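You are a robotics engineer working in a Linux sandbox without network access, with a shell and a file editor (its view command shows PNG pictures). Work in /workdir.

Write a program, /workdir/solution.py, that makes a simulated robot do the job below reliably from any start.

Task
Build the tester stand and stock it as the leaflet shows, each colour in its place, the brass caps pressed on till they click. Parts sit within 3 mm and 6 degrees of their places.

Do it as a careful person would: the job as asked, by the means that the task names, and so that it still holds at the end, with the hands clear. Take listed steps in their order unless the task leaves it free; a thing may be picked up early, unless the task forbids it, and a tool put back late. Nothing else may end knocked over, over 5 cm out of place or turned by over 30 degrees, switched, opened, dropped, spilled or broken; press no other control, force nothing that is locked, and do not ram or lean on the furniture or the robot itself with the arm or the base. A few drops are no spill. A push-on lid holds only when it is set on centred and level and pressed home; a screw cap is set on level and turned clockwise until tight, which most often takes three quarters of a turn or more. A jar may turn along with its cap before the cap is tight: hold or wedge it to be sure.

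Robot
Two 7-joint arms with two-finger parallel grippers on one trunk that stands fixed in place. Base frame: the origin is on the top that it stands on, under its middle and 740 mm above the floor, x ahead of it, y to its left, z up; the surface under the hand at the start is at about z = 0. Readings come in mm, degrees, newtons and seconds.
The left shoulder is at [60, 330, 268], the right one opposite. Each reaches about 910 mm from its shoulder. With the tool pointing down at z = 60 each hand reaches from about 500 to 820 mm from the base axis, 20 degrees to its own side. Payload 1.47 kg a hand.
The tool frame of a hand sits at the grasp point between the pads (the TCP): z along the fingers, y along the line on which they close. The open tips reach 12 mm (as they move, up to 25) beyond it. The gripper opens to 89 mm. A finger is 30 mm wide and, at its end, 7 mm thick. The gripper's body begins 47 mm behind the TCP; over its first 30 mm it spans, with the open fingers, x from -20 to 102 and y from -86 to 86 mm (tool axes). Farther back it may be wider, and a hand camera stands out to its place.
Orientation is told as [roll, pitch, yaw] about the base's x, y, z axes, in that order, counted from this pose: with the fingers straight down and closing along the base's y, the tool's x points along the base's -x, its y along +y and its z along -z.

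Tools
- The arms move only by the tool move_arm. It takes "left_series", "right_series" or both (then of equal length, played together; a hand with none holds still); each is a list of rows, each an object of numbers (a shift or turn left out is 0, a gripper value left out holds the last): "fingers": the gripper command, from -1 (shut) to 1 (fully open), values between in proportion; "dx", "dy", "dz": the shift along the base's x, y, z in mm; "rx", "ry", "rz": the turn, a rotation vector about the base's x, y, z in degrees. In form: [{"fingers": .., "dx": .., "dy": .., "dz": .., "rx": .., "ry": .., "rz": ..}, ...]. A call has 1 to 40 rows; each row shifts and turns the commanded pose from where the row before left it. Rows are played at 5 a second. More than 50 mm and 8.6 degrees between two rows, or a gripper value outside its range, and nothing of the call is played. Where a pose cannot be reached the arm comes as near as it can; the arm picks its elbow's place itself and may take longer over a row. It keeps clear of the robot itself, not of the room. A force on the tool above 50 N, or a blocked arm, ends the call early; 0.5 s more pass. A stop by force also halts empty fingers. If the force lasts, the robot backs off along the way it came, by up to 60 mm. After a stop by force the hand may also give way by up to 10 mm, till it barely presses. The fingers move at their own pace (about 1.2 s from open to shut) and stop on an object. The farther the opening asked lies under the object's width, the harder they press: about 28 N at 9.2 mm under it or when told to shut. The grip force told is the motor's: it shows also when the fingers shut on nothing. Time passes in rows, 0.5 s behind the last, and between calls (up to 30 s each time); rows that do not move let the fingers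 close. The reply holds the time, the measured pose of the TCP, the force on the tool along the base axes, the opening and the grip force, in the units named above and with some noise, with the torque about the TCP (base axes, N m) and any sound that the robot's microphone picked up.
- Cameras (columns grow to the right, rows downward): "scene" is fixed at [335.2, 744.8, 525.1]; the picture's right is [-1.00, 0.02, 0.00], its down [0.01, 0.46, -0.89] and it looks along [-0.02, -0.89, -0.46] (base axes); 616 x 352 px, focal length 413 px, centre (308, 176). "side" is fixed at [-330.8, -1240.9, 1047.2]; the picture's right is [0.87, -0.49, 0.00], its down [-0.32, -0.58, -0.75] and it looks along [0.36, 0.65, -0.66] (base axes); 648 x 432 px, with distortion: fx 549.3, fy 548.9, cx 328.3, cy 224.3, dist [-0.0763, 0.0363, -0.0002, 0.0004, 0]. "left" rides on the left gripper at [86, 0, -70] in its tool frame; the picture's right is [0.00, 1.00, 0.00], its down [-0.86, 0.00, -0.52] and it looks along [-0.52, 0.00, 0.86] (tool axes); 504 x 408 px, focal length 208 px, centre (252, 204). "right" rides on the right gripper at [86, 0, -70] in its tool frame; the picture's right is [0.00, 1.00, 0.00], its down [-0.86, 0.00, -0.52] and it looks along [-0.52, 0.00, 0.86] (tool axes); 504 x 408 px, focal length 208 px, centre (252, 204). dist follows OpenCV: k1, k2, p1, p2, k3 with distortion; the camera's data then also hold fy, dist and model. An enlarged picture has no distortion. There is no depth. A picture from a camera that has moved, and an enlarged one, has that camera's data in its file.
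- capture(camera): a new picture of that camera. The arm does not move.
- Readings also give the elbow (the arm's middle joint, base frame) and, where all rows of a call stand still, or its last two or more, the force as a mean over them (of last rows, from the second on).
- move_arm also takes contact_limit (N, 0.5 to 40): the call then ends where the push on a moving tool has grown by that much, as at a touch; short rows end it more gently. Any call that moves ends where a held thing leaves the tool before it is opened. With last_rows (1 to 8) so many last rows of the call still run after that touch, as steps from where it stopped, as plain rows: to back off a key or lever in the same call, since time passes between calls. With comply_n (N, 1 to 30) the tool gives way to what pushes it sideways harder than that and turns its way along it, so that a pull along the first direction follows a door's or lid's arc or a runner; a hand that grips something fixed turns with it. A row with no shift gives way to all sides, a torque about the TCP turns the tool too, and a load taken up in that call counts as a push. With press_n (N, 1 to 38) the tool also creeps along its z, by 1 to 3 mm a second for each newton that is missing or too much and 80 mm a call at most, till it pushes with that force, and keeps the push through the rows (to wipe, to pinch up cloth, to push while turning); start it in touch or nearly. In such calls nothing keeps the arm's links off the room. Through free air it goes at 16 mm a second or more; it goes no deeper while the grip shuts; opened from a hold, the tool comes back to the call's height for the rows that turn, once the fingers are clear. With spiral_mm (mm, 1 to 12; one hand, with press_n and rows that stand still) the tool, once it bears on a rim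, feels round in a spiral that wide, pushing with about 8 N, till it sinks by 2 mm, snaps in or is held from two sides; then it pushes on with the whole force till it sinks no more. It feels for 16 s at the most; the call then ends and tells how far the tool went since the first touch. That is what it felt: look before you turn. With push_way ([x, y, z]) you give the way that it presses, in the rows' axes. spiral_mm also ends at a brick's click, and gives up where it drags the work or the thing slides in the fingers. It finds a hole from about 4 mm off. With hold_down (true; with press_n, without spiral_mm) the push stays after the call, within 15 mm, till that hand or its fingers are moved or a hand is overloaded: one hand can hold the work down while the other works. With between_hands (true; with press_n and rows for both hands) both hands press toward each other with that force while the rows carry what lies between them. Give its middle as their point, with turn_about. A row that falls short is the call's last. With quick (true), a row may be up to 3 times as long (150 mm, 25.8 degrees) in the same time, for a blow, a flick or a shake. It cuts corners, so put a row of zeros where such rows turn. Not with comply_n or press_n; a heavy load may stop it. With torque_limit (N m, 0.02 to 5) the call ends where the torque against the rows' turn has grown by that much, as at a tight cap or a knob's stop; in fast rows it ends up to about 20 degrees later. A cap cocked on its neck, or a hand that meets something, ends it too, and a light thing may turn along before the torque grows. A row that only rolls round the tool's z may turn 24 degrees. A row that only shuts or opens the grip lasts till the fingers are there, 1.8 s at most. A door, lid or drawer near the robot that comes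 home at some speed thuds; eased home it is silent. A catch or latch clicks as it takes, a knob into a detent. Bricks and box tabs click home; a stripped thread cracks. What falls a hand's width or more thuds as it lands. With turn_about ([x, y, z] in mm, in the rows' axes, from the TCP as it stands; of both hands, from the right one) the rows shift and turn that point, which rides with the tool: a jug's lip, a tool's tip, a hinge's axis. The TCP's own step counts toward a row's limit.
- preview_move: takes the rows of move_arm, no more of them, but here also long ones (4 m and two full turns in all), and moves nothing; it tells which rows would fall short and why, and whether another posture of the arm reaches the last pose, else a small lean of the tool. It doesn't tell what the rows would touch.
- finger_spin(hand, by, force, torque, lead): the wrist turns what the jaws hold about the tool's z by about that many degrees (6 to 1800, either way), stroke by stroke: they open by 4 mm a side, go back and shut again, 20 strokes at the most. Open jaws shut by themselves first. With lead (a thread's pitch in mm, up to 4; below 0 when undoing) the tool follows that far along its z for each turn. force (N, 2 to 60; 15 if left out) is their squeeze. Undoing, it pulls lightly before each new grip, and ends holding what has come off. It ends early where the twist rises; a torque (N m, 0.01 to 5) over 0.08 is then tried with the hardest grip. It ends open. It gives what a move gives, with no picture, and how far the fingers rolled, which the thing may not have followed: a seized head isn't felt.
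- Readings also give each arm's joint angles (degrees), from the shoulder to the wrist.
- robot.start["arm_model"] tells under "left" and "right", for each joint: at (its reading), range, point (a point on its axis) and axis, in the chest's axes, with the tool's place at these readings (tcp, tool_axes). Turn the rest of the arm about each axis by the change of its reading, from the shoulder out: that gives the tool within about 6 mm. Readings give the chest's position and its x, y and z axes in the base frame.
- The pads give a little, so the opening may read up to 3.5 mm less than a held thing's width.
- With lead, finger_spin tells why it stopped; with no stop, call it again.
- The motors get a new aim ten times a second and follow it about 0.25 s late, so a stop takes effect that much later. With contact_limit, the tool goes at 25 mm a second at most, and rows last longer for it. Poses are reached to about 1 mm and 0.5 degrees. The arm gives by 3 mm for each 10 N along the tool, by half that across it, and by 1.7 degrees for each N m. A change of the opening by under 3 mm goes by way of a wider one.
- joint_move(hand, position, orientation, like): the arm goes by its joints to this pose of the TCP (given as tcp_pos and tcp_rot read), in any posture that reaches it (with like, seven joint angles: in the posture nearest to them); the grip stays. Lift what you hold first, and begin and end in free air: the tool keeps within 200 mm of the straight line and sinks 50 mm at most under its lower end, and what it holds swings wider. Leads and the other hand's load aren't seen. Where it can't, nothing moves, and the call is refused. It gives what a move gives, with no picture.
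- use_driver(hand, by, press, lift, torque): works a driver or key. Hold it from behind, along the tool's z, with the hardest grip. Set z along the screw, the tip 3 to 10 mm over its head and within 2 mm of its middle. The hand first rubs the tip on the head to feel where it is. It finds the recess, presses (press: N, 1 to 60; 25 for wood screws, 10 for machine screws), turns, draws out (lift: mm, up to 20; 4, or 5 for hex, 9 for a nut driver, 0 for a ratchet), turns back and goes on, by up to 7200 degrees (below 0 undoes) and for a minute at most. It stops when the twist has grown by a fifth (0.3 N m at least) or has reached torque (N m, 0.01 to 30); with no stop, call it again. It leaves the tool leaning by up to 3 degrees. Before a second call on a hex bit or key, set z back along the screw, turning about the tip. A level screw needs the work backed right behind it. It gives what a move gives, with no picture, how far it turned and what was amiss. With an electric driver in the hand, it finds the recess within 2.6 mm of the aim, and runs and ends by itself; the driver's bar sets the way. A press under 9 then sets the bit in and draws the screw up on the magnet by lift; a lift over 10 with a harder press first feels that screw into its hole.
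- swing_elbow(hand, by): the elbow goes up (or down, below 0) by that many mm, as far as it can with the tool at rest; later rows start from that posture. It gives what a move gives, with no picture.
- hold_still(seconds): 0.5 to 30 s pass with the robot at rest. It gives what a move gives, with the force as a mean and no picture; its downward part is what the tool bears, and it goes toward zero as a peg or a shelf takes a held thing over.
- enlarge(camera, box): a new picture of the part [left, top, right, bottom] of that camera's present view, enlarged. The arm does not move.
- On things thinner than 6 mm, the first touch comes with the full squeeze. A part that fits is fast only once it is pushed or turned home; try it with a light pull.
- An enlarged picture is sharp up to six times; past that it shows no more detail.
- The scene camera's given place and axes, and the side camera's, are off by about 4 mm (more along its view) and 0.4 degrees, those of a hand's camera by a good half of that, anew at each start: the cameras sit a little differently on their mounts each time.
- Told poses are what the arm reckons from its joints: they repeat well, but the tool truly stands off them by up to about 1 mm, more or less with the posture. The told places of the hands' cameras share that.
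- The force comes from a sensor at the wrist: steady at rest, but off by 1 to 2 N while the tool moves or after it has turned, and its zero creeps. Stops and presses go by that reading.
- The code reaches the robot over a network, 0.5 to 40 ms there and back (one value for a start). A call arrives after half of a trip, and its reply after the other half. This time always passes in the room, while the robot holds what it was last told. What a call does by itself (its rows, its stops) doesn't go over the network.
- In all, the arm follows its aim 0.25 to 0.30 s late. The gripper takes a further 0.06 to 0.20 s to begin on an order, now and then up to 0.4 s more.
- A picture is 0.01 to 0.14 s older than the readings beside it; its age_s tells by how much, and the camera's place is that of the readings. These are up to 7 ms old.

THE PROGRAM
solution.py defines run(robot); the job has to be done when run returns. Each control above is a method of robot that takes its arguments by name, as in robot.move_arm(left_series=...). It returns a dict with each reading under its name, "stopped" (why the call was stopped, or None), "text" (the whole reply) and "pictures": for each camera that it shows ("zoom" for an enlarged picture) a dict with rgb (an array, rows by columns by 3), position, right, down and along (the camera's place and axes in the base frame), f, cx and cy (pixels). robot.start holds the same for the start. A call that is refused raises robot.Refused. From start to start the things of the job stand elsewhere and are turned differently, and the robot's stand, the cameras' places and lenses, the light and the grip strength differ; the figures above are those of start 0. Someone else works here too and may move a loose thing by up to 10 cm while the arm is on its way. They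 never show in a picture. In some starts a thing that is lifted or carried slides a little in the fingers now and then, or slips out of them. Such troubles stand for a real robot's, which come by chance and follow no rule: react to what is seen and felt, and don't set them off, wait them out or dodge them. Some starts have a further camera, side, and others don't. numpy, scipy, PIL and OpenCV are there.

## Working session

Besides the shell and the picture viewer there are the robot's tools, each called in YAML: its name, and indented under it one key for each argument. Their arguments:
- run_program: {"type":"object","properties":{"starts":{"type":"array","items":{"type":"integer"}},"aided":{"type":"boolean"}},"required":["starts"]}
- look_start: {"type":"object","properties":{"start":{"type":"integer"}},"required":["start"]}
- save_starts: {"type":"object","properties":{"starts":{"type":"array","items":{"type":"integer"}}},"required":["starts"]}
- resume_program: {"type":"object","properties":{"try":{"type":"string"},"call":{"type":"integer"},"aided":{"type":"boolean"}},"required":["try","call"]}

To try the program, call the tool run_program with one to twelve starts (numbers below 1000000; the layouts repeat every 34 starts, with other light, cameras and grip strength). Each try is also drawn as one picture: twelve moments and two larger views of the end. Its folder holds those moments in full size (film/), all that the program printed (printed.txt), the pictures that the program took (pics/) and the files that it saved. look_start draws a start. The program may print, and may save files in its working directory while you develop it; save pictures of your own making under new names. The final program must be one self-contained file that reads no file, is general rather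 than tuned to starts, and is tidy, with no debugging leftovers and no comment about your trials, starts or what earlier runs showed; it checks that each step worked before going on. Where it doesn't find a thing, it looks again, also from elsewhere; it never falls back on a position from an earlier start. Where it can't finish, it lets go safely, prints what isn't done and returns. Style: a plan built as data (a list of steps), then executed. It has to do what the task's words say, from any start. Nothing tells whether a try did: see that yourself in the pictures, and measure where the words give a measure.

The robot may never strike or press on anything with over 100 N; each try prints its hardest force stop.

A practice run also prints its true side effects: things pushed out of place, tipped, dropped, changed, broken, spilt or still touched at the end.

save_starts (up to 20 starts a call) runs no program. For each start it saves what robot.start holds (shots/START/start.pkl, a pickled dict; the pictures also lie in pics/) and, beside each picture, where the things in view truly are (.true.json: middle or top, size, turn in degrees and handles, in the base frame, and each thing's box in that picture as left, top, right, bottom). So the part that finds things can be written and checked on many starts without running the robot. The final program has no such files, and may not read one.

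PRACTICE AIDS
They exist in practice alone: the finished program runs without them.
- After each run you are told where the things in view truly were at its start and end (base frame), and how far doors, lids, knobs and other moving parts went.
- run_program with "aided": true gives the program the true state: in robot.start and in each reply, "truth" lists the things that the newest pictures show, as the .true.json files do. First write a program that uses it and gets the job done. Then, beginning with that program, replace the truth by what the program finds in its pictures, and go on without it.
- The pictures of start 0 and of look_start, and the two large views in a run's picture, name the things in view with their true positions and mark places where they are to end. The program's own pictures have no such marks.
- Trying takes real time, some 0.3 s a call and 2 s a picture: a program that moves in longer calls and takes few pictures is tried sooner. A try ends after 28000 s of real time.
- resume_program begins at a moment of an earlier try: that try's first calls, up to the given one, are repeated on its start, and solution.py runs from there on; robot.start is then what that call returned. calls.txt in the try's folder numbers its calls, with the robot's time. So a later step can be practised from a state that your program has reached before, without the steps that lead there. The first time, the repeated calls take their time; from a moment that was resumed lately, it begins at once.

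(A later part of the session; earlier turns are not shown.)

View /workdir/m.png

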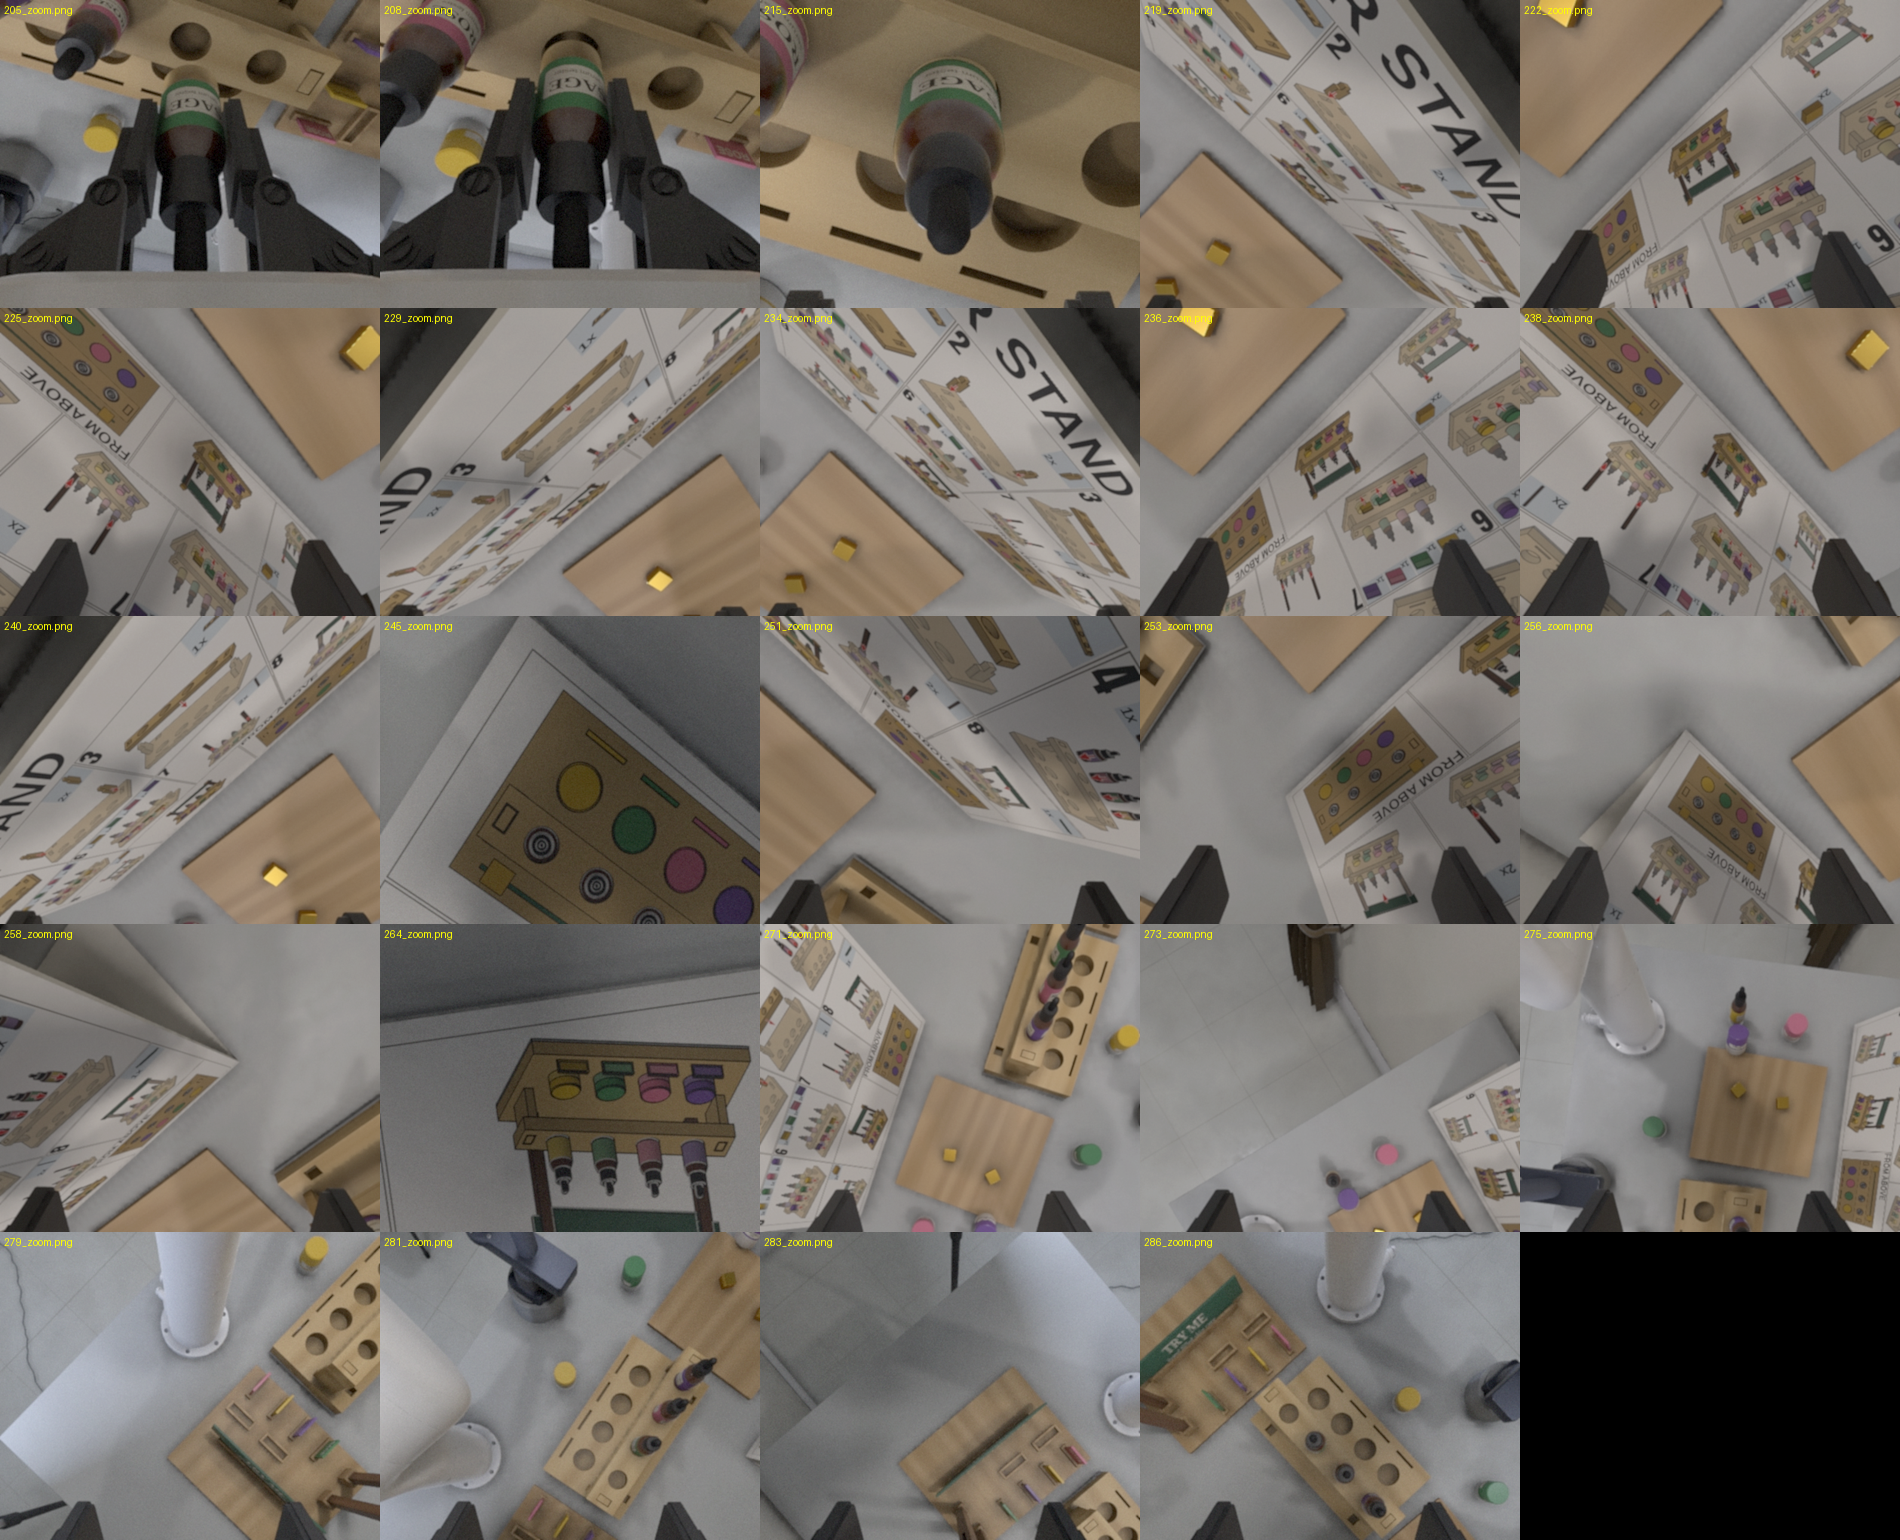

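```bash
cd /workdir && cat src/f_finding.py
```

```text
# ---------------------------------------------------------------- finding

# How far a pose is expected to be off (shift, then turn), for each way that a thing is kept.
FLAT = np.array([6, 6, 1, 0.2, 0.2, 4.0])
LOOSE = np.array([6, 6, 3, 4, 4, 6.0])
STANDING = np.array([6, 6, 0.5, 0.15, 0.15, 6])
STILL = np.array([0.7, 0.7, 0.5, 0.2, 0.2, 2])
FIRM = np.array([1, 1, 0.7, 0.2, 0.2, 0.3])
SWAYED = np.array([0.8, 0.8, 0.3, 0.4, 0.4, 1.5])
PROUD = np.array([1, 1, 7, 0.5, 0.5, 2])
GRIPPED = np.array([0.5, 0.7, 0.5, 0.3, 0.25, 0.6])
SLID = np.array([3, 0.7, 6, 0.3, 0.6, 0.6])
SLIPPED = np.array([4, 0.7, 5, 0.7, 6, 1.5])
FLOORS = (0, 0, 9, 9, 26)
STAND_LEVELS = (10, 18, 26, 26, 38, 50, 70, 90)


def merit(fit):
    """How good a fit is. A part's plain side fits too easily, and counts for less."""
    underside = (fit.pose[2, 2] < -0.6) * (0.07 if fit.kind is CAP else -0.08)
    return fit.edges * ramp(fit.paint, -0.1, 0.3) + 0.4 * fit.paint + underside


def sharpness(fit):
    """How good a fit is, where it is not in doubt which thing is seen."""
    return fit.edges + 0.15 * fit.paint


def convincing(fit):
    return fit.edges > 0.27 and fit.paint > 0.15 and merit(fit) > 0.45


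def plausible(fit):
    """Whether a fit will do for a thing that is expected there; glare may bleach its colour."""
    if not fit.kind.grips:
        return fit.edges > 0.36
    return convincing(fit) or fit.edges > 0.55 and fit.paint > 0.04


def refuted(fit):
    """Whether the views show the fit's place well, and nothing like the thing there."""
    return fit.count > 40 and not plausible(fit) and fit.edges < (0.3 if fit.kind.grips and fit.paint > 0.1 else 0.55)


def likeliest(fits, margin=0.04):
    """The first of the fits, unless a later and odder one is clearly better."""
    return fits[np.argmax([sharpness(fit) - k * margin - bool(k) * 3 / (fit.count + 5) for k, fit in enumerate(fits)])]


def stood(kind, T, floor=0):
    """The pose near T in which the thing would rest squarely on a floor of this height."""
    lying, middle = laid(kind, rest_of(kind, T)), apply(T, kind.middle)
    return pose([*middle[:2], floor]) @ turn(z=yaw_of(alike(kind, T)[0] @ inverse(lying))) @ lying


def misfit(kind, T, wanted):
    """How far the worst corner of the part is from where it is wanted."""
    return np.linalg.norm(apply(T, kind.corners) - apply(matched(kind, wanted, T), kind.corners), axis=1).max()


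def station(x, y, z, yaw):
    """The tool's pose when its camera looks straight down from this point."""
    return shift(x, y, z) @ turn(z=yaw) @ turn(y=CAMERA_TILT) @ DOWN @ shift(*-MOUNT[:3, 3])


def remoteness(arm, place):
    """How far a place is from the distance at which the arm gets round it most easily."""
    return abs(np.linalg.norm(place - SHOULDER[arm.hand]) - 450)


class Finder(Mover):
    """Keeps the poses of the things up to date with the hand cameras."""

    def __init__(self, robot):
        super().__init__(robot)
        self.sockets = []
        for arm in self.arms.values():
            arm.wide = robot.capture(camera=arm.hand)["pictures"][arm.hand]

    def look(self, arm, points=None, box=None):
        """A picture from the arm's camera, enlarged to a box or round some points."""
        if points is not None:
            box = self.box_round(arm, points)
        reply = self.robot.enlarge(camera=arm.hand, box=box) if box else self.robot.capture(camera=arm.hand)
        balls = np.vstack([arm.limbs(), self.other(arm).balls()])
        blinds = placed(arm.tool, hand_solids(arm.width)) + MAST + [block([1.8 * r] * 3, at) for *at, r in balls]
        return View(reply["pictures"]["zoom" if box else arm.hand], arm, blinds)

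    def box_round(self, arm, points):
        wide = View(arm.wide, arm, [])
        pixels = np.clip(wide.pixels(apply(inverse(wide.camera()), points)), 0, wide.size)
        low, high = pixels.min(0) - 12, pixels.max(0) + 12
        size = wide.size * np.clip(((high - low) / wide.size).max(), 0.2, 1)
        corner = np.clip((low + high - size) / 2, 0, wide.size - size)
        return np.r_[corner, corner + size].round().astype(int).tolist()

    def sights(self, thing, views):
        solids = self.solids(thing)
        return [Sight(view, solids + ([] if thing is view.arm.load else view.load)) for view in views]

    def strict_sights(self, thing, views):
        """Sights without parts and prints of the thing's colour, and without the edges of all else."""
        others = self.resting(thing)
        twins = [solid for other in others for solid in other.solids()
                 if other.hue() == thing.hue() and other.kind not in (BASE, RACK, BOARD)]
        strokes = np.vstack([np.zeros((0, 2, 3)), *(apply(other.pose, other.kind.strokes) for other in others)])
        return [sight.blank(twins, strokes) for sight in self.sights(thing, views)]

    def sinking(self, thing, probes):
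        """How deep each set of points sinks into the table or another thing; below 0 it is afloat."""
        depth = -probes[..., 2]
        for other in self.resting(thing):
            points = apply(inverse(other.pose), probes)
            near = (np.abs(points - other.kind.middle) < np.ptp(other.kind.corners, axis=0) / 2 + 25).all(-1)
            depth[near] = np.maximum(depth[near], other.kind.depth(points[near]) - 3 * (other.kind is LEAFLET))
        return depth.max(-1)

    def sunk(self, thing, T):
        return self.sinking(thing, apply(T, thing.kind.probes))

    def vetted(self, thing, fit):
        """The fit, marked down as far as it shows little of the thing, or has it afloat or sunk in.

        A wooden part has to show by its outline alone, as there is wood all about.
        """
        kind, sunk = thing.kind, self.sunk(thing, fit.pose)
        flaw = max(sunk - 2, -sunk / 2 - 2, 0) if kind.grips else 0
        edges = fit.edges * fit.count / (fit.count + 0.08 * len(kind.edges)) - 0.03 * flaw
        least = 0.42 if kind in (CHEEK, SHELF, POST) else 0
        return fit._replace(edges=edges if flaw < 5 and edges > least else 0)

    def tried(self, thing, views, T):
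        """The vetted fit of the thing close to this pose."""
        sights = self.sights if self.socket_near(thing, T, 5, 180) else self.strict_sights
        return self.vetted(thing, self.fit(thing, sights(thing, views), T, LOOSE / 3))

    def candidates(self, thing, sights, rest, floors, lean):
        """Fits of the thing anywhere in sight, lying about as `rest` says on one of the floors."""
        kind = thing.kind
        large = kind.radius > 100
        poses = guesses(thing, sights, rest, floors, lean, 12000 if large else 6000, self.random)
        sunk = self.sinking(thing, apply(poses, np.vstack([kind.corners, kind.middle])))
        poses = poses[(sunk < 5) & (sunk > (-10 if large else -5)) & (np.linalg.norm(poses[:, :3, 3], axis=1) < 1050)]
        sigma = np.array([50, 50, 2 + lean / 30, 30, 30, 30.0]) if kind.grips else FLAT * [8, 8, 1, 1, 1, 8]
        for T in narrow(thing, poses, sights, 7 if large else 4, sigma, None, self.random)[:3] if len(poses) else ():
            fit, = refine([Prior(thing, T, sights, T, central(kind, T[None])[0], sigma)])
            yield self.vetted(thing, fit)

    def free_sockets(self, thing):
        taken = [other.socket for other in self.things if other is not thing]
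        return [socket for socket in self.sockets
                if socket.kind is thing.kind and socket not in taken and socket.holder.pose is not None]

    def socket_near(self, thing, T, distance, degrees):
        """The socket in which the thing would have about this pose, or None."""
        for socket in self.free_sockets(thing):
            seat = matched(thing.kind, socket.pose(), T)
            apart = np.linalg.norm(apply(T, thing.kind.middle) - apply(seat, thing.kind.middle))
            if apart < distance and gap(T, seat)[1] < degrees:
                return socket
        return None

    def search(self, thing, views):
        """The best fit of the thing: in a socket, lying squarely, up on the stand, or leaning."""
        kind, sights = thing.kind, self.strict_sights(thing, views)
        fits = [self.tried(thing, views, socket.pose()) for socket in self.free_sockets(thing)]
        rests = [rest for other in kind.rests[1:] or kind.rests for rest in (kind.rests[0], other)]
        lays = [(rest, FLOORS[:1], 0) for rest in rests * 3]
        if kind.grips:
            lays = ([(rest, FLOORS, 15) for rest in (rests * 3)[:6]] + [(rest, STAND_LEVELS, 15) for rest in rests]
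                    + [(rest, FLOORS, 45) for rest in kind.rests * 2])
        for lay in lays:
            if any(fit.edges > 0.42 and merit(fit) > 0.72 and self.socket_near(thing, fit.pose, 3, 6)
                   or fit.edges > 0.52 and merit(fit) > 0.8 and gap(fit.pose, stood(kind, fit.pose))[1] < 8
                   for fit in fits):
                break
            fits += self.candidates(thing, sights, *lay)
        return max(fits, key=merit, default=None)

    def fit(self, thing, sights, expected, sigma, frame=None):
        """The best fit of the thing near the expected pose; `sigma` goes by the axes of `frame`."""
        frame = central(thing.kind, expected[None])[0] if frame is None else frame
        starts = [expected]
        if sigma[:3].max() > 1.5:
            cloud = moved(expected, frame, self.random.normal(size=(600, 6)) * sigma * 0.8)
            starts += [*narrow(thing, cloud, sights, 2.0, sigma, frame[:3, :3], self.random, 8)[:2]]
        fits = [refine([Prior(thing, T, sights, expected, frame, sigma)])[0] for T in starts]
        return max(fits, key=lambda f: merit(f) - 0.004 * np.sum((twist_between(frame, expected, f.pose) / sigma) ** 2))

    def still_fit(self, thing, sights):
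        """The fit of a thing that has not moved, or that sits in the socket at its place."""
        socket = thing.socket or self.socket_near(thing, thing.pose, 14, 15)
        if not socket:
            return self.fit(thing, sights, thing.pose, STILL)
        seat = matched(thing.kind, socket.pose(), thing.pose)
        fit = self.fit(thing, sights, seat, STILL)
        return fit if fit.edges > 0.5 and misfit(thing.kind, fit.pose, seat) < 2.5 else fit._replace(pose=seat)

    def near_fit(self, thing, views):
        """The best fit of a thing near its last pose; the plainest account of it comes first."""
        kind, sights = thing.kind, self.sights(thing, views)
        if not kind.grips:
            fits = [self.fit(thing, sights, stood(kind, thing.pose), sigma) for sigma in (FIRM, FLAT)]
            return likeliest(fits, 0.05)
        still = self.still_fit(thing, sights)
        if thing.socket and (still.count < 40 or still.edges > 0.55 and plausible(still)):
            return still
        loose = self.fit(thing, sights, thing.pose, LOOSE)
        square = min((stood(kind, loose.pose, floor) for floor in FLOORS),
                     key=lambda T: misfit(kind, T, loose.pose) + 2 * abs(self.sunk(thing, T)))
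        leaning = likeliest([still, loose], min(misfit(kind, loose.pose, thing.pose), 14) / 120)
        if not thing.upright() and misfit(kind, loose.pose, square) > 7 + 5 * lies_flat(kind, square):
            return leaning
        standing = self.fit(thing, sights, square, STANDING)
        if lies_flat(kind, square):
            return likeliest([standing, leaning], 0.2)
        if self.socket_near(thing, still.pose, 3, 6):
            return likeliest([still, likeliest([standing, loose], 0.12)], 0.1)
        return likeliest([standing, still, loose])

    def settle(self, thing, T):
        """Notes a thing's pose, or that it is lost if T is None; what it holds goes along."""
        if T is None:
            thing.lose()
        else:
            thing.pose, thing.socket = T, self.socket_near(thing, T, 3, 6)
        for rider in self.things:
            if rider.socket and rider.socket.holder is thing:
                rider.pose = rider.socket.pose()

    def track(self, thing, views):
        """Updates the pose of a thing that should be in the views; tells whether it is there."""
        fit = self.near_fit(thing, views)
        if plausible(fit):
            self.settle(thing, fit.pose)
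        return plausible(fit) or (bool(thing.socket) or not thing.kind.grips) and not refuted(fit)

    def gone(self, thing, views):
        """Whether a thing has left its place; from afar, a seated part may seem a little aside."""
        sights = self.sights(thing, views)
        if not refuted(self.still_fit(thing, sights)):
            return False
        fit = thing.socket and self.fit(thing, sights, thing.pose, LOOSE)
        seated = (fit and plausible(fit) and misfit(thing.kind, fit.pose, thing.pose) < 9
                  and fit.pose[2, 3] < thing.pose[2, 3] + 3)
        return not seated and not self.track(thing, views)

    def follow(self, thing, views):
        """Tracks a thing in the newest view, and in all of them if it has not moved meanwhile."""
        before = thing.middle()
        if not self.track(thing, views[-1:]):
            return False
        return len(views) == 1 or np.linalg.norm(thing.middle() - before) > 6 or self.track(thing, views)

    def track_load(self, arm, views):
        """Updates how the load sits in the fingers; tells whether it may be taken to sit so."""
        thing, sights = arm.load, self.sights(arm.load, views)
        pads = arm.tool @ shift(z=12)
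        fits = [self.fit(thing, sights, thing.pose, sigma, pads) for sigma in (GRIPPED, SLID, SLIPPED)]
        if not any(plausible(fit) and fit.edges > 0.5 for fit in fits):
            fits.append(self.fit(thing, sights, thing.pose, SLIPPED * [2, 1, 2, 1, 3, 1], pads))
        fit = likeliest(fits, 0.03)
        if plausible(fit):
            thing.pose, arm.hold = fit.pose, inverse(arm.tool) @ fit.pose
        return not refuted(fit)

    def go_and_look(self, arm, tool, floor=CRUISE, **where):
        """A view from this pose of the tool, or None if the arm cannot go there."""
        joints = postures(arm.hand, tool)
        joints = joints[(self.leeway(arm, joints, floor) > AT_EASE).all(1)] if len(joints) else joints
        if not len(joints):
            return None
        cost = strain(arm.hand, joints) + np.abs(joints - arm.joints).max(1) / 200
        try:
            self.travel(arm, joints[np.argmin(cost)], floor)
        except Setback:
            return None
        return self.look(arm, **where)

    def sweep(self, floor, varied):
        """Views of the whole table from above, by both arms; if varied, from new places."""
        views = []
        for arm in self.arms.values():
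            self.park(self.other(arm), floor)
            width, height = arm.wide["rgb"].shape[1::-1]
            box = [width // 6, 0, width - width // 6, height * 2 // 3]
            for y, yaw in ((520, 90), (270, 90), (400, -90), (130, -90)):
                x, y, z, yaw = [330, y, 470, yaw] + varied * self.random.uniform(-1, 1, 4) * [110, 110, 30, 60]
                side = SIDE[arm.hand]
                views.append(self.go_and_look(arm, station(x, y * side, z, yaw * side), floor, box=box))
        return [view for view in views if view]

    def circle(self, arm, middle, zoom=None):
        """Close views of a place from all round, enlarged to show `zoom` mm about it."""
        self.park(self.other(arm))
        views = []
        points = zoom and middle + zoom * lattice((-1, 1), (-1, 1), (0, 0.5))
        inward = unit((380 * AHEAD - middle) * [1, 0.3, 0])
        for yaw in (-135, -45, 45, 135):
            tools = [pose(middle + pull * inward) @ turn(z=yaw) @ shift(back, 0, height) @ DOWN
                     for pull in (0, 100) for back in (-40, 40) for height in (170, 230, 290)]
            views += itertools.islice(filter(None, (self.go_and_look(arm, T, points=points) for T in tools)), 1)
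        return views

    def look_round(self, middle, zoom=None):
        """Close views of a place, by the arm that gets round it more easily or else by both."""
        views = []
        for arm in sorted(self.arms.values(), key=lambda arm: remoteness(arm, middle)):
            if len(views) < 3:
                views += self.circle(arm, middle, zoom)
        return views

    def calibrate(self, things, views):
        """Finds how the cameras sit on their mounts from several views of flat things."""
        things = [thing for thing in things if thing.pose is not None]
        for _ in range(2 if things else 0):
            level = [stood(thing.kind, thing.pose) for thing in things]
            priors = [Prior(t, T, self.sights(t, views), T, T, FLAT * [1, 1, 0.3, 0.3, 0.3, 1])
                      for t, T in zip(things, level)]
            for thing, fit in zip(things, refine(priors, list(self.arms.values()))):
                self.settle(thing, fit.pose)

    def read_leaflet(self, leaflet, views):
        """The colours of the four columns, from left to right, or None if they are not clear."""
        sights = self.sights(leaflet, views)
        votes = np.zeros((len(DISCS), len(COLOURS)))
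        for k, disc in enumerate(DISCS):
            spots = [(disc + PAGE[:3, :3] @ (x, y, 0), PAGE[:3, 2]) for x, y in lattice(span(4, 2), span(4, 2))]
            for j, colour in enumerate(COLOURS):
                total, count = sum(s.paint_votes(np.array(spots), colour, leaflet.pose[None]) for s in sights)
                votes[k, j] = total[0] / (count[0] + 1)
        orders = sorted(itertools.permutations(range(len(COLOURS))), key=lambda o: -votes[range(len(o)), o].sum())
        lead = np.diff([votes[range(len(o)), o].sum() for o in orders[1::-1]])[0]
        return [COLOURS[j] for j in orders[0]] if lead > 0.3 else None
```

```bash
cd /workdir && sed -n 555,668p solution.py; cat dev/replay.py | head -80; cat dev/dbg.py | head -120
```

```text
    turns=range(0, 360, 90), lying=[ON_SIDE, UPSIDE_DOWN], grips=[Grip(0, 23.2, 0, 2.5, 9.5, 0)])

# Where the rack holds its parts, and the size of each holder.
RACK_PLACES = ([(CHEEK, shift(x, 30, 9), (60, 21, 8)) for x in (-105, -20)]
               + [(PLATE, shift(x, 88, 9) @ turn(z=90), (52, 13, 8)) for x in (-120, -65, -10, 45)]
               + [(POST, shift(115, y, 9) @ turn(z=90), (26, 26, 24)) for y in (85, 30)]
               + [(SIGN, shift(0, -25, 9), (212, 13, 10))])
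RACK = Kind(
    "rack", [block((300, 240, 9), (0, 0, 4.5))]
    + [s for _, T, size in RACK_PLACES for s in placed(T, [block(size, (0, 0, size[2] / 2))])],
    slot(0, 0, 9, 300, 240, 6),
    {"wood": patch(span(130, 65), (-100, -60, 0, 65), [9], UP),
     "green": [(point + (0, -25, 9), normal) for point, normal in SIGN.paint["green"]]},
    turns=(0,),
    holes=[s for _, T, (x, y, z) in RACK_PLACES for s in placed(T, [block((x - 8, y - 8, z), (0, 0, z / 2))])])
BOARD = Kind("board", [block((250, 230, 9), (0, 0, 4.5))], slot(0, 0, 9, 250, 230, 6),
             {"wood": patch(span(110, 55), span(100, 50), [9], UP)})

# The leaflet leans back; its plan view shows the colours of the four columns as discs.
PAGE = turn(x=60)
PAGE_RULES = [((-210, 6), (210, 6)), ((-210, 6), (-210, 303)), ((210, 6), (210, 303))]
DISCS = apply(PAGE, [(x, 37, 4) for x in (88, 113, 138, 163)])
LEAFLET = Kind(
    "leaflet", placed(PAGE, [block((424, 306, 8), (0, 155.5, 0))]) + [block((424, 110, 130), (0, 150, 65))],
    [np.array(e) @ PAGE[:3, :3].T for e in slot(127, 50, 4, 121, 69, 5) + [
        e for a, b in PAGE_RULES for e in segment((*a, 4), (*b, 4), UP, UP, 10)]],
    {"wood": np.array(patch((73, 100, 125, 150, 178), (25, 48, 70), [4], UP)) @ PAGE[:3, :3].T}, turns=(0,))


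class Socket:
    """A hole that holds a part of one kind; `seat` is that part's pose on the holder."""

    def __init__(self, kind, holder, seat):
        self.kind, self.holder, self.seat = kind, holder, seat

    def pose(self):
        return None if self.holder.pose is None else self.holder.pose @ self.seat


class Thing:
    """One thing on the table.

    `pose` is None while its place is not known; `misses` are the tool's poses in vain tries to take it.
    """

    def __init__(self, kind, colour=None):
        self.kind, self.colour = kind, colour
        self.pose = self.socket = self.lost_at = None
        self.doubtful, self.misses = False, []

    def __str__(self):
        return f"{self.colour} {self.kind.name}" if self.colour else self.kind.name

    def hue(self):
        return self.colour or next(iter(self.kind.paint)).replace("brass", "yellow")

    def solids(self):
        return placed(self.pose, self.kind.solids)

    def middle(self):
        return apply(self.pose, self.kind.middle)

    def corners(self):
        return apply(self.pose, self.kind.corners)

    def upright(self):
        return angle(self.pose[:3, 2], UP) < 10

    def lose(self):
        self.lost_at = self.middle() if self.lost_at is None else self.lost_at
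        self.pose, self.socket, self.doubtful = None, None, True


def matched(kind, T, like):
    """Of the poses in which the part looks as it does at T, the one nearest to `like`."""
    twist, step = yaw_of(inverse(T) @ like), 360 / len(kind.turns)
    return T @ turn(z=twist if kind.round else step * round(twist / step))


def lowest(kind, poses):
    return (poses[..., 2, :3] @ kind.corners.T).min(-1) + poses[..., 2, 3]


def overlap(kind, other, poses):
    """How deep a part runs into one of another kind, at worst, in these poses in the other's frame."""
    return max(outer.depth(apply(T, inner.probes[inner.depth(inner.probes) > -0.5])).max()
               for inner, outer, T in ((kind, other, poses), (other, kind, np.linalg.inv(poses))))


def alike(kind, T):
    """All poses in which the part looks as it does at T."""
    if kind.round and abs(T[2, 2]) < 0.999:
        level = unit(np.cross(UP, T[:3, 2]))
        T = pose(T[:3, 3], np.c_[np.cross(level, T[:3, 2]), level, T[:3, 2]])
    return [T @ turn(z=twist) for twist in kind.turns]


def laid(kind, rest):
    """The pose in which the part lies as `rest` says, with its middle over the origin."""
    return pose([*-apply(rest, kind.middle)[:2], -lowest(kind, rest)]) @ rest


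def rest_of(kind, T):
    """The nearest attitude in which the part lies on one of its six sides."""
    sides = [turn(*way) for way in ((0, 0, 0), (180, 0, 0), (90, 0, 0), (-90, 0, 0), (0, 90, 0), (0, -90, 0))]
    return max(sides, key=lambda rest: rest[2, :3] @ alike(kind, T)[0][2, :3])


def lies_flat(kind, T):
    """Whether the part is a thin one that lies on its face."""
    return kind.solids[0].half[1] < 3 and abs(T[2, 1]) > 0.7


# ---------------------------------------------------------------- seeing
from vis import *
import lib
np.set_printoptions(suppress=True,precision=1,linewidth=200)
K={k.name:k for k in (LEAFLET,BASE,RACK,BOARD,CHEEK,POST,SIGN,PLATE,SHELF,BOTTLE,JAR,CAP)}
class Run:
    def __init__(s,d):
        s.d=glob.glob(f'/workdir/runs/{d}*')[0] if not d.startswith('/') else d
        s.L={l['n']:l for l in pickle.load(open(s.d+'/looks.pkl','rb'))}
        P=sorted((p for p in glob.glob(s.d+'/pics/*.png') if '/000_' not in p),key=lambda p:int(p.split('/')[-1].split('_')[0])); s.P=dict(zip(sorted(s.L),P[max(len(P)-len(s.L),0):]))
    def finder(s,n):
        l=s.L[n]; f=Finder.__new__(Finder); f.random=np.random.default_rng(0); f.keep_out=[]; f.sockets=[]; f.arms={h:Arm(h) for h in HANDS}; f.things=[]
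        for k,c,T,h in l['things']:
            t=Thing(K[k],c); t.pose=T; f.things.append(t)
        return f
    def view(s,n,f):
        l=s.L[n]; a=f.arms[l['hand']]; a.tool,a.mount,a.cast,a.width,a.joints=l['tool'],l['mount'],l['cast'],l['width'],l['joints'][l['hand']]
        a.load=f.things[l['load']] if l['load'] is not None else None
        rgb=cv2.imread(s.P[n])[:,:,::-1]
        balls=np.vstack([a.limbs(),l['other']])
        bl=placed(a.tool,hand_solids(a.width))+MAST+[block([1.8*r]*3,at) for *at,r in balls]
        return View(dict(f=l['f'],cx=l['centre'][0]+.5,cy=l['centre'][1]+.5,rgb=rgb),a,bl)
    def after(s,n):
        ks=sorted(s.L); i=ks.index(n)
        while i+1<len(ks) and ks[i+1]==ks[i]+1: i+=1
        return ks[min(i+1,len(ks)-1)]
def paint(f,v,scale=1,gain=1.4,only=None):
    im=cv2.resize(np.clip(v.rgb[:,:,::-1]*gain,0,255).astype(np.uint8),None,fx=scale,fy=scale,interpolation=cv2.INTER_CUBIC)
    for th in only or f.things:
        if th.pose is None: continue
        m=f.sights(th,[v])[0].matches(th.kind,th.pose,2)
        if m is None: continue
        for u,w in ((v.pixels(apply(inverse(v.camera()),m.points))+0.5)*scale-0.5).round().astype(int):
            if u>=0 and w>=0: im[w:w+2,u:u+2]=(0,255,0) if th is v.arm.load else (0,0,255)
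    return im
if __name__=='__main__':
    ims=[]
    for a in sys.argv[1:]:
        if '_' in a: R=Run(a); continue
        n=min(k for k in R.L if k>=int(a)); f=R.finder(R.after(n)); l=R.L[n]; l2=R.L[R.after(n)]
        if l['load'] is not None:
            f.things[l['load']].pose=l['tool']@inverse(l2['tool'])@f.things[l['load']].pose if l2['load']==l['load'] else l['things'][l['load']][2]
        im=paint(f,R.view(n,f)); cv2.putText(im,str(n),(3,13),0,.45,(0,255,255),1); ims.append(im)
    mont(ims,min(len(ims),3 if len(ims) in(3,5,6,9) else 4))

# ---- development logging
import pickle as _pickle, time as _time, traceback as _tb, builtins as _b
np.set_printoptions(suppress=True, precision=1, linewidth=200)
class _D: log=None; t=0; looks=[]; calls=0; cap=1000; hook=None; b=None; truth=None
class _Cap(Exception): pass
def _log(*a):
    if _D.log is None: _D.log=open('log.txt','w')
    _b.print('%4d %4.0f'%(_D.calls,_D.t),*a,file=_D.log,flush=True)
def print(*a):
    _log('##',*a); _b.print(_D.calls,*a)
def _wrap(cls,name,after=None,before=None):
    old=getattr(cls,name)
    def new(self,*a,**k):
        c=before(self,*a,**k) if before else None
        r=old(self,*a,**k)
        if after: after(self,r,c,*a,**k)
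        return r
    setattr(cls,name,new)
class _Robot:
    def __init__(s,r): s.r=r; s.start=r.start; s.Refused=r.Refused
    def __getattr__(s,n):
        f=getattr(s.r,n)
        def g(**k):
            _D.calls+=1
            if _D.calls>_D.cap or _time.process_time()>2500: raise _Cap()
            try: r=f(**k)
            except s.Refused as e: _log('REFUSED',n,str(e)[:200]); raise
            _D.t=r.get('t',_D.t); _D.truth=r.get('truth')
            if r.get('stopped') and 'changed by as much' not in r['stopped']: _log('   STOPPED',n,r['stopped'][:200])
            tx=r.get('text','')
            for l in tx.split('\n'):
                if any(w in l for w in('sound','heard','click','thud','went since')): _log('   TEXT',l[:200])
            return r
        return g
def _state(m): return [(t.kind.name,t.colour,t.pose,m.sockets.index(t.socket) if t.socket else None) for t in m.things]
def _look(m,v,c,arm,*a,**k):
    v.n=_D.calls; _D.b=m
    _D.looks.append(dict(n=_D.calls,truth=_D.truth,hand=arm.hand,tool=arm.tool,mount=arm.mount,cast=arm.cast,f=v.f,centre=v.centre,width=arm.width,joints={h:x.joints for h,x in m.arms.items()},other=m.other(arm).balls(),load=m.things.index(arm.load) if arm.load else None,things=_state(m)))
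_wrap(Finder,'look',_look)
_names={id(v):k for k,v in dict(FLAT=FLAT,LOOSE=LOOSE,STANDING=STANDING,STILL=STILL,FIRM=FIRM,SWAYED=SWAYED,PROUD=PROUD,GRIPPED=GRIPPED,SLID=SLID,SLIPPED=SLIPPED).items()}
def _fit(m,f,c,thing,sights,expected,sigma,frame=None):
    fr=central(thing.kind,expected[None])[0] if frame is None else frame
    if len(sights)<5: _log('  fit',thing,[s.view.n for s in sights],'%d/%d n%d'%(100*f.edges,100*f.paint,f.count),_names.get(id(sigma),''),twist_between(fr,expected,f.pose),'' if plausible(f) else 'BAD')
_wrap(Finder,'fit',_fit)
_wrap(Finder,"search",lambda m,f,c,thing,views,*a,**k:_log('  search',thing,f and ('%d/%d n%d'%(100*f.edges,100*f.paint,f.count),apply(f.pose,thing.kind.middle).round().tolist(),round(angle(f.pose[:3,2],UP))),'' if convincing(f) else 'BAD'))
_wrap(Finder,'calibrate',lambda m,r,c,th,views:_log('  mounts',len(views),*[twist_between(np.eye(4),np.eye(4),a.mount).round(2).tolist() for a in m.arms.values()]))
def _play(m,r,c,arm,steps,width=None,**o):
    _log('  play',arm.hand[0],len(steps),np.sum(steps,0),'w%.1f'%arm.width,'F',arm.force,'err',np.r_[arm.tool[:3,3]-arm.aim[:3,3],rotvec(arm.tool@inverse(arm.aim))],'moved',arm.tool[:3,3]-c[:3,3],r['stopped'] or '')
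_wrap(Mover,'play',_play,lambda m,arm,*a,**k:arm.tool)
_wrap(Mover,'swing',lambda m,r,c,arm,j,*a:_log('  swing',arm.hand[0],arm.joints.round().astype(int).tolist(),arm.tool[:3,3].round(),'dq %.0f'%np.abs(arm.joints-j).max()))
def _pick(m,ch,*a,**k):
    th=ch.thing
    _log('PICK',th,th.middle().round(),'tilt %d'%angle(th.pose[:3,2],UP),ch.arm.hand,'%.1f'%ch.cost,'w%g'%ch.grasp.width,'lean %d'%round(np.degrees(np.arctan2(ch.grasp.hold[0,2],-ch.grasp.hold[2,2]))),'to',apply(ch.place.part,th.kind.middle).round(),'tilt %d'%angle(ch.place.part[:3,2],UP))
_wrap(Builder,'pick',None,_pick)
_wrap(Builder,'sink',lambda m,r,c,arm,step:_log('SINK',step,m.home(arm,step),'proud %.1f'%(arm.load.pose[2,3]-m.seat(step)[2,3]),'calls',_D.calls-c,'at',twist_between(step.socket.pose(),matched(step.kind,step.socket.pose(),arm.load.pose),arm.load.pose)),lambda *a:_D.calls)
_wrap(Builder,'examine',lambda m,r,c,th:_log('EXAMINED',th,th.pose is not None and (th.middle().round().tolist(),round(angle(th.pose[:3,2],UP)))))
_wrap(Builder,'survey',lambda m,r,c:_log('SURVEYED',[str(t) for t in m.missing()],'pinned',sum(bool(t.socket) for t in m.parts),'base',m.base.middle(),'%.1f'%heading(m.base.pose[:3,0])))
_run=run
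def run(robot):
    t=_time.time()
    try: _run(_Robot(robot))
    except _Cap: print('CAPPED')
    except Exception: _log(_tb.format_exc()); _b.print(_tb.format_exc()[-300:])
    import resource
    _log('END real %.0f cpu %.0f rss %d'%(_time.time()-t,_time.process_time(),resource.getrusage(0).ru_maxrss//1024))
    _pickle.dump(_D.looks,open('looks.pkl','wb'))
_wrap(Builder,'drag',None,lambda m,ch:_log('DRAG',ch.thing,ch.thing.middle().round(),'%.1f'%ch.cost,(ch.place.part[:3,3]-ch.pick.part[:3,3]).round()))
_wrap(Planner,'way_out',lambda m,r,c,arm:r is not None and _log('WAYOUT',arm.load,r[:3,3]))
_wrap(Builder,'uncover',lambda m,r,c,step,seat,th:r and _log('UNCOVERED',th))
```

```bash
cd /workdir && ls runs/039_start183/pics/*.png | sed 's/.*\///' | sort -n | head -30 | tr '\n' ' '; echo; cat runs/039_start183/pics/$(ls runs/039_start183/pics | sort -n | grep zoom.json | head -1); echo; sed -n 668,925p solution.py
```

```text
000_left.png 000_right.png 000_scene.png 000_side.png 001_left.png 002_right.png 007_zoom.png 011_zoom.png 014_zoom.png 016_zoom.png 021_zoom.png 025_zoom.png 028_zoom.png 030_zoom.png 033_right.png 035_right.png 037_right.png 040_right.png 045_left.png 048_left.png 050_left.png 052_left.png 059_right.png 060_zoom.png 062_zoom.png 069_right.png 070_zoom.png 073_right.png 074_zoom.png 084_right.png 
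{"position": [330.0, 519.4, 470.8], "right": [-1.0, 0.0018, 0.0022], "down": [0.0018, 1.0, -0.0016], "along": [-0.0022, -0.0016, -1.0], "f": 312.4, "cx": 252.0, "cy": 306.0, "age_s": 0.047}
# ---------------------------------------------------------------- seeing

# For each tint: its hue, how far that may be off, and the saturation from which it counts.
TINTS = {"purple": (269, 27, 0.2), "pink": (344, 17, 0.22), "green": (124, 42, 0.18),
         "yellow": (44, 10, 0.55), "brass": (43, 10, 0.62), "wood": (33, 13, 0.3), "brown": (22, 16, 0.3)}
OPPONENT = np.array([[0.33, 0.34, 0.33], [0.8, -0.8, 0], [0.35, 0.35, -0.7]], np.float32)
DEPTH_CELL, FAR = 3, 1e4


def colour_cast(pictures):
    """The colour that grey things have in these pictures."""
    pixels = np.vstack([p[::4, ::4].reshape(-1, 3) for p in pictures]).astype(np.float32) + 1
    pixels = pixels[(pixels.min(1) > 0.72 * pixels.max(1)) & (pixels.min(1) > 45) & (pixels.max(1) < 245)]
    return np.median(pixels / pixels.mean(1, keepdims=True), 0) if len(pixels) > 100 else np.ones(3, np.float32)


class View:
    """A picture from an arm's camera, with the parts of the robot that are in its way."""

    def __init__(self, picture, arm, blinds):
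        self.arm, self.told, self.blinds = arm, arm.tool @ MOUNT, blinds
        self.load = arm.load.solids() if arm.load else []
        self.f, self.centre = picture["f"], np.array([picture["cx"], picture["cy"]]) - 0.5
        self.rgb = np.asarray(picture["rgb"])
        self.size = np.array(self.rgb.shape[1::-1])
        self.maps = {}

    def camera(self):
        return self.told @ self.arm.mount

    def pixels(self, points):
        """Where points given in the camera's frame appear."""
        return self.centre + self.f * points[..., :2] / np.maximum(points[..., 2:], 1.0)

    def rays(self, pixels):
        return np.concatenate([(pixels - self.centre) / self.f, np.ones(pixels.shape[:-1] + (1,))], -1)

    def smooth(self):
        if "smooth" not in self.maps:
            self.maps["smooth"] = cv2.GaussianBlur(self.rgb.astype(np.float32), (0, 0), 0.7) @ OPPONENT.T
        return self.maps["smooth"]

    def grain(self, blur):
        """For each pixel, the doubled direction of the edges near it; near 1 long on a clear edge."""
        if blur not in self.maps:
            image = cv2.GaussianBlur(self.smooth(), (0, 0), 0.45 * blur)
            dx, dy = (cv2.Sobel(image, -1, *order) * (np.hypot(0.9, 0.45 * blur) / 3.2)
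                      for order in ((1, 0), (0, 1)))
            xx, yy, xy = ((a * b).sum(-1) for a, b in ((dx, dx), (dy, dy), (dx, dy)))
            power = xx + yy + (0.16 * image[..., 0] + 4) ** 2
            doubled = np.dstack([(xx - yy) / power, 2 * xy / power])
            self.maps[blur] = np.float16(cv2.GaussianBlur(doubled, (0, 0), 0.5 * blur))
        return self.maps[blur]

    def tint(self, name):
        """How well each pixel matches a tint, from 0 to 1."""
        if name not in self.maps:
            balanced = cv2.GaussianBlur(np.float32(self.rgb), (0, 0), 0.8) / np.float32(self.arm.cast)
            hue, saturation, value = cv2.split(cv2.cvtColor(balanced, cv2.COLOR_RGB2HSV))
            light = value / np.percentile(value[::8, ::8], 70)
            if name == "dark":
                match = ramp(light, 0.6, 0.35)
            else:
                middle, width, least = TINTS[name]
                off = np.abs((hue - middle + 180) % 360 - 180)
                match = (ramp(off, 1.4 * width, 0.7 * width) * ramp(saturation, least - 0.1, least + 0.08)
                         * ramp(value, 14, 28) * (ramp(light, 0.9, 0.7) if name == "brown" else 1))
            self.maps[name] = np.float16(match)
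        return self.maps[name]

    def depths(self, solids):
        """How far the camera sees in each cell of its picture before one of the solids."""
        cells = np.ceil(self.size / DEPTH_CELL).astype(int)
        rays = self.rays(np.dstack(np.meshgrid(*map(np.arange, cells))) * DEPTH_CELL + 1.0)
        depth = np.full(cells[::-1], FAR, np.float32)
        for solid in placed(inverse(self.camera()), solids):
            corners = apply(solid.pose, solid.half * lattice(*[(-1, 1)] * 3))
            if corners[:, 2].max() > 10:
                spots = self.pixels(corners) / DEPTH_CELL
                (u0, v0), (u1, v1) = np.clip([spots.min(0) - 1, spots.max(0) + 2], 0, cells).astype(int)
                if u1 > u0 and v1 > v0:
                    depth[v0:v1, u0:u1] = np.minimum(depth[v0:v1, u0:u1], entry(np.zeros(3), rays[v0:v1, u0:u1], solid))
        return depth


class Sight:
    """A view of one thing among the solids that may hide it."""

    def __init__(self, view, solids):
        if "blinds" not in view.maps:
            view.maps["blinds"] = cv2.erode(view.depths(view.blinds), np.ones((3, 3), np.uint8))
        self.view, self.depth = view, np.minimum(view.maps["blinds"], view.depths(solids))
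        self.free = np.ones(view.size[::-1], bool)

    def blank(self, solids, strokes):
        """Leaves out what other things account for: where these solids are, and these edges."""
        view = self.view
        self.depth[cv2.dilate(np.uint8(view.depths(solids) < FAR), np.ones((3, 3))) > 0] = 0
        strokes = apply(inverse(view.camera()), strokes)
        strokes = strokes[strokes[..., 2].min(1) > 30]
        widths = np.clip(np.round(2.5 * view.f / strokes[:, 0, 2]), 3, 9)
        drawn = np.zeros(self.free.shape, np.uint8)
        for width in np.unique(widths):
            lines = np.round(view.pixels(strokes[widths == width]) * 4).astype(np.int32)
            cv2.polylines(drawn, lines, False, 1, int(width) - 1, shift=2)
        self.free = drawn == 0
        return self

    def scale(self, T):
        """The size of a pixel at this pose."""
        return np.linalg.norm(T[:3, 3] - self.view.told[:3, 3]) / self.view.f

    def spots(self, points):
        """The pixels of points in the camera's frame, and which of them are in plain view."""
        pixels = self.view.pixels(points)
        inside = np.clip(pixels, 2, self.view.size - 3)
        u, v = np.moveaxis((inside + 0.5).astype(int), -1, 0)
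        seen = ((pixels[..., 0] == inside[..., 0]) & (pixels[..., 1] == inside[..., 1]) & (points[..., 2] > 20)
                & (points[..., 2] < self.depth[v // DEPTH_CELL, u // DEPTH_CELL] + 3))
        return (v, u), seen & self.free[v, u]

    def edge_votes(self, kind, poses, coarse, skip):
        """For each pose, the summed likeness of its outline to the picture, and the count."""
        local = inverse(self.view.camera()) @ poses
        eyes = -np.einsum("nji,nj->ni", local[:, :3, :3], local[:, :3, 3])
        points, ways, facing = kind.outline(eyes, skip)
        points, ways = apply(local, points), ways @ np.swapaxes(local[:, :3, :3], 1, 2)
        at, seen = self.spots(points)
        seen &= facing
        du, dv = (ways[..., k] * points[..., 2] - ways[..., 2] * points[..., k] for k in (0, 1))
        distance = np.median(np.linalg.norm(local[:, :3, 3], axis=1))
        grain = self.view.grain(2 ** int(np.clip(np.round(np.log2(coarse * self.view.f / distance)), 0, 4)))[at]
        likeness = (grain[..., 0] * (dv ** 2 - du ** 2) - grain[..., 1] * 2 * du * dv) / (du ** 2 + dv ** 2 + 1e-6)
        return np.array([(likeness * seen).sum(1), seen.sum(1)]) * skip

    def paint_votes(self, samples, tint, poses):
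        local = inverse(self.view.camera()) @ poses
        points, normals = apply(local, samples[:, 0]), samples[:, 1] @ np.swapaxes(local[:, :3, :3], 1, 2)
        at, seen = self.spots(points)
        weight = seen * ramp(-(normals * unit(points)).sum(-1), 0.1, 0.5)
        return np.array([(self.view.tint(tint)[at] * weight).sum(1), weight.sum(1)])

    def matches(self, kind, T, reach):
        """For each visible edge sample: its place, the way across it, and the nearest edges."""
        camera = self.view.camera()
        local = inverse(camera) @ T
        eye = inverse(local)[:3, 3]
        points, ways, facing = (a[0] for a in kind.outline(eye[None]))
        rays = points - eye
        length = np.linalg.norm(rays, axis=1)
        for solid in kind.solids:
            facing = facing & (entry(eye, rays, solid, 0.5) > 1 - 3 / length)
        points, ways = apply(local, points), ways @ local[:3, :3].T
        across = np.cross(unit(points), ways)
        slant = np.linalg.norm(across, axis=1)
        keep = facing & self.spots(points)[1] & (slant > 0.15)
        points, ways, across = points[keep], ways[keep] / slant[keep, None], unit(across[keep])
        if not len(points):
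            return None
        pixel = np.median(points[:, 2]) / self.view.f
        step = max(0.7 * pixel, reach / 30)
        offsets = span(reach + 3 * step, step)
        image = self.view.smooth()
        profile = 0
        for along in span(max(1.5 * pixel, 0.8), max(0.75 * pixel, 0.4)):
            line = (points + along * ways)[:, None] + offsets[:, None] * across[:, None]
            profile = profile + cv2.remap(image, self.view.pixels(line).astype(np.float32), None,
                                          cv2.INTER_LINEAR, borderMode=cv2.BORDER_REPLICATE) / 5
        rise = np.linalg.norm(profile[:, 2:] - profile[:, :-2], axis=-1)
        before, here, after = rise[:, :-2], rise[:, 1:-1], rise[:, 2:]
        contrast = here / (0.045 * profile[:, 2:-2, 0] + 2.5)
        strength = np.where((here > before) & (here >= after), contrast ** 2 / (contrast ** 2 + 1), 0)
        places = offsets[2:-2] + step * np.clip((after - before) / (2 * (2 * here - before - after) + 1e-6), -0.5, 0.5)
        best = np.argsort(-strength / (1 + (places / reach) ** 2), axis=1)[:, :4]
        places, strength = (np.take_along_axis(a, best, 1) for a in (places, strength))
        return Matches(apply(camera, points), across @ camera[:3, :3].T, places, strength,
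                       slant[keep], np.full(len(points), pixel))


Matches = namedtuple("Matches", "points across places strength slant pixel")
Fit = namedtuple("Fit", "kind pose edges paint count")


def paint_share(thing, poses, sights):
    """How well the colours at each pose are those of the thing."""
    total, count = np.stack([
        sum(s.paint_votes(samples, thing.colour if tint == "own" else tint, poses) for s in sights)
        for tint, samples in thing.kind.paint.items()], 1)
    weight = np.minimum(count, 2) + 0.1
    return np.prod(((total + 0.02) / (count + 1)) ** (weight / weight.sum(0)), 0)


def likeness(thing, poses, sights, coarse):
    """How much the pictures look as if the thing had each of the poses, to within `coarse` mm."""
    out, skip = [], max(1, len(thing.kind.edges) // (70 if len(poses) > 1500 else 160))
    for part in np.array_split(poses, len(poses) // 700 + 1):
        total, count = sum(s.edge_votes(thing.kind, part, coarse, skip) for s in sights)
        out.append(total / (count + 0.15 * len(thing.kind.edges)) + 0.4 * paint_share(thing, part, sights))
    return np.concatenate(out)


def moved(poses, frames, twists):
    """Each pose moved by a twist along the axes of its frame."""
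    return twisted(frames, twists) @ np.linalg.inv(frames) @ poses


def central(kind, poses, axes=None):
    """Frames at the middle of the part, with the given axes or those of the table."""
    frames = np.tile(pose(axes=axes), (len(poses), 1, 1))
    frames[:, :3, 3] = apply(poses, kind.middle[None])[:, 0]
    return frames


def distinct(kind, poses, scores, apart, most):
    """The best poses, leaving out those that nearly repeat a better one."""
    order = np.argsort(-scores)[:60 * most]
    reach = np.abs(kind.corners - kind.middle).max(0)
    axes = poses[order, :3, :3]
    length = axes[:, :, 0] * (not kind.round)
    marks = np.hstack([apply(poses[order], kind.middle[None])[:, 0], axes[:, :, 2] * reach[2] * 0.7,
                       length * reach[0] * (0.7 if len(kind.turns) == 1 else 0.5 * length[:, :1])])
    kept, free = [], np.ones(len(order), bool)
    while free.any() and len(kept) < most:
        k = np.argmax(free)
        kept.append(order[k])
        free &= np.linalg.norm(marks - marks[k], axis=1) > apart
    return poses[kept]


def narrow(thing, poses, sights, coarse, sigma, axes, random, most=24):
    """Anneals a cloud of poses toward those that look most like the thing."""
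    kind = thing.kind
    while True:
        best = distinct(kind, poses, likeness(thing, poses, sights, coarse), 1.5 * coarse, most)
        if coarse < 1.3:
            return best
        spread = np.minimum(sigma, np.repeat([0.7 * coarse, np.degrees(0.9 * coarse / kind.radius)], 3))
        poses = np.repeat(best, 40, 0)
        twists = random.normal(size=(len(poses), 6)) * spread
        twists[::40] = 0
        poses = moved(poses, central(kind, poses, axes), twists)
        coarse, most = coarse / 1.6, max(8, int(most / 1.4))


def levers(frame, found):
    """How far each matched sample moves across its edge with each twist of the frame."""
    across = found.across @ frame[:3, :3]
    return np.hstack([across, np.radians(np.cross(apply(inverse(frame), found.points), across))])


def twist_between(frame, start, end):
    change = inverse(frame) @ end @ inverse(start) @ frame
    return np.r_[change[:3, 3], rotvec(change)]


MOUNT_SIGMA = np.array([2.5, 2.5, 3.5, 0.3, 0.3, 0.3])
BLURS = (4.0, 2.5, 1.6, 1.0, 0.6, 0.4)
```

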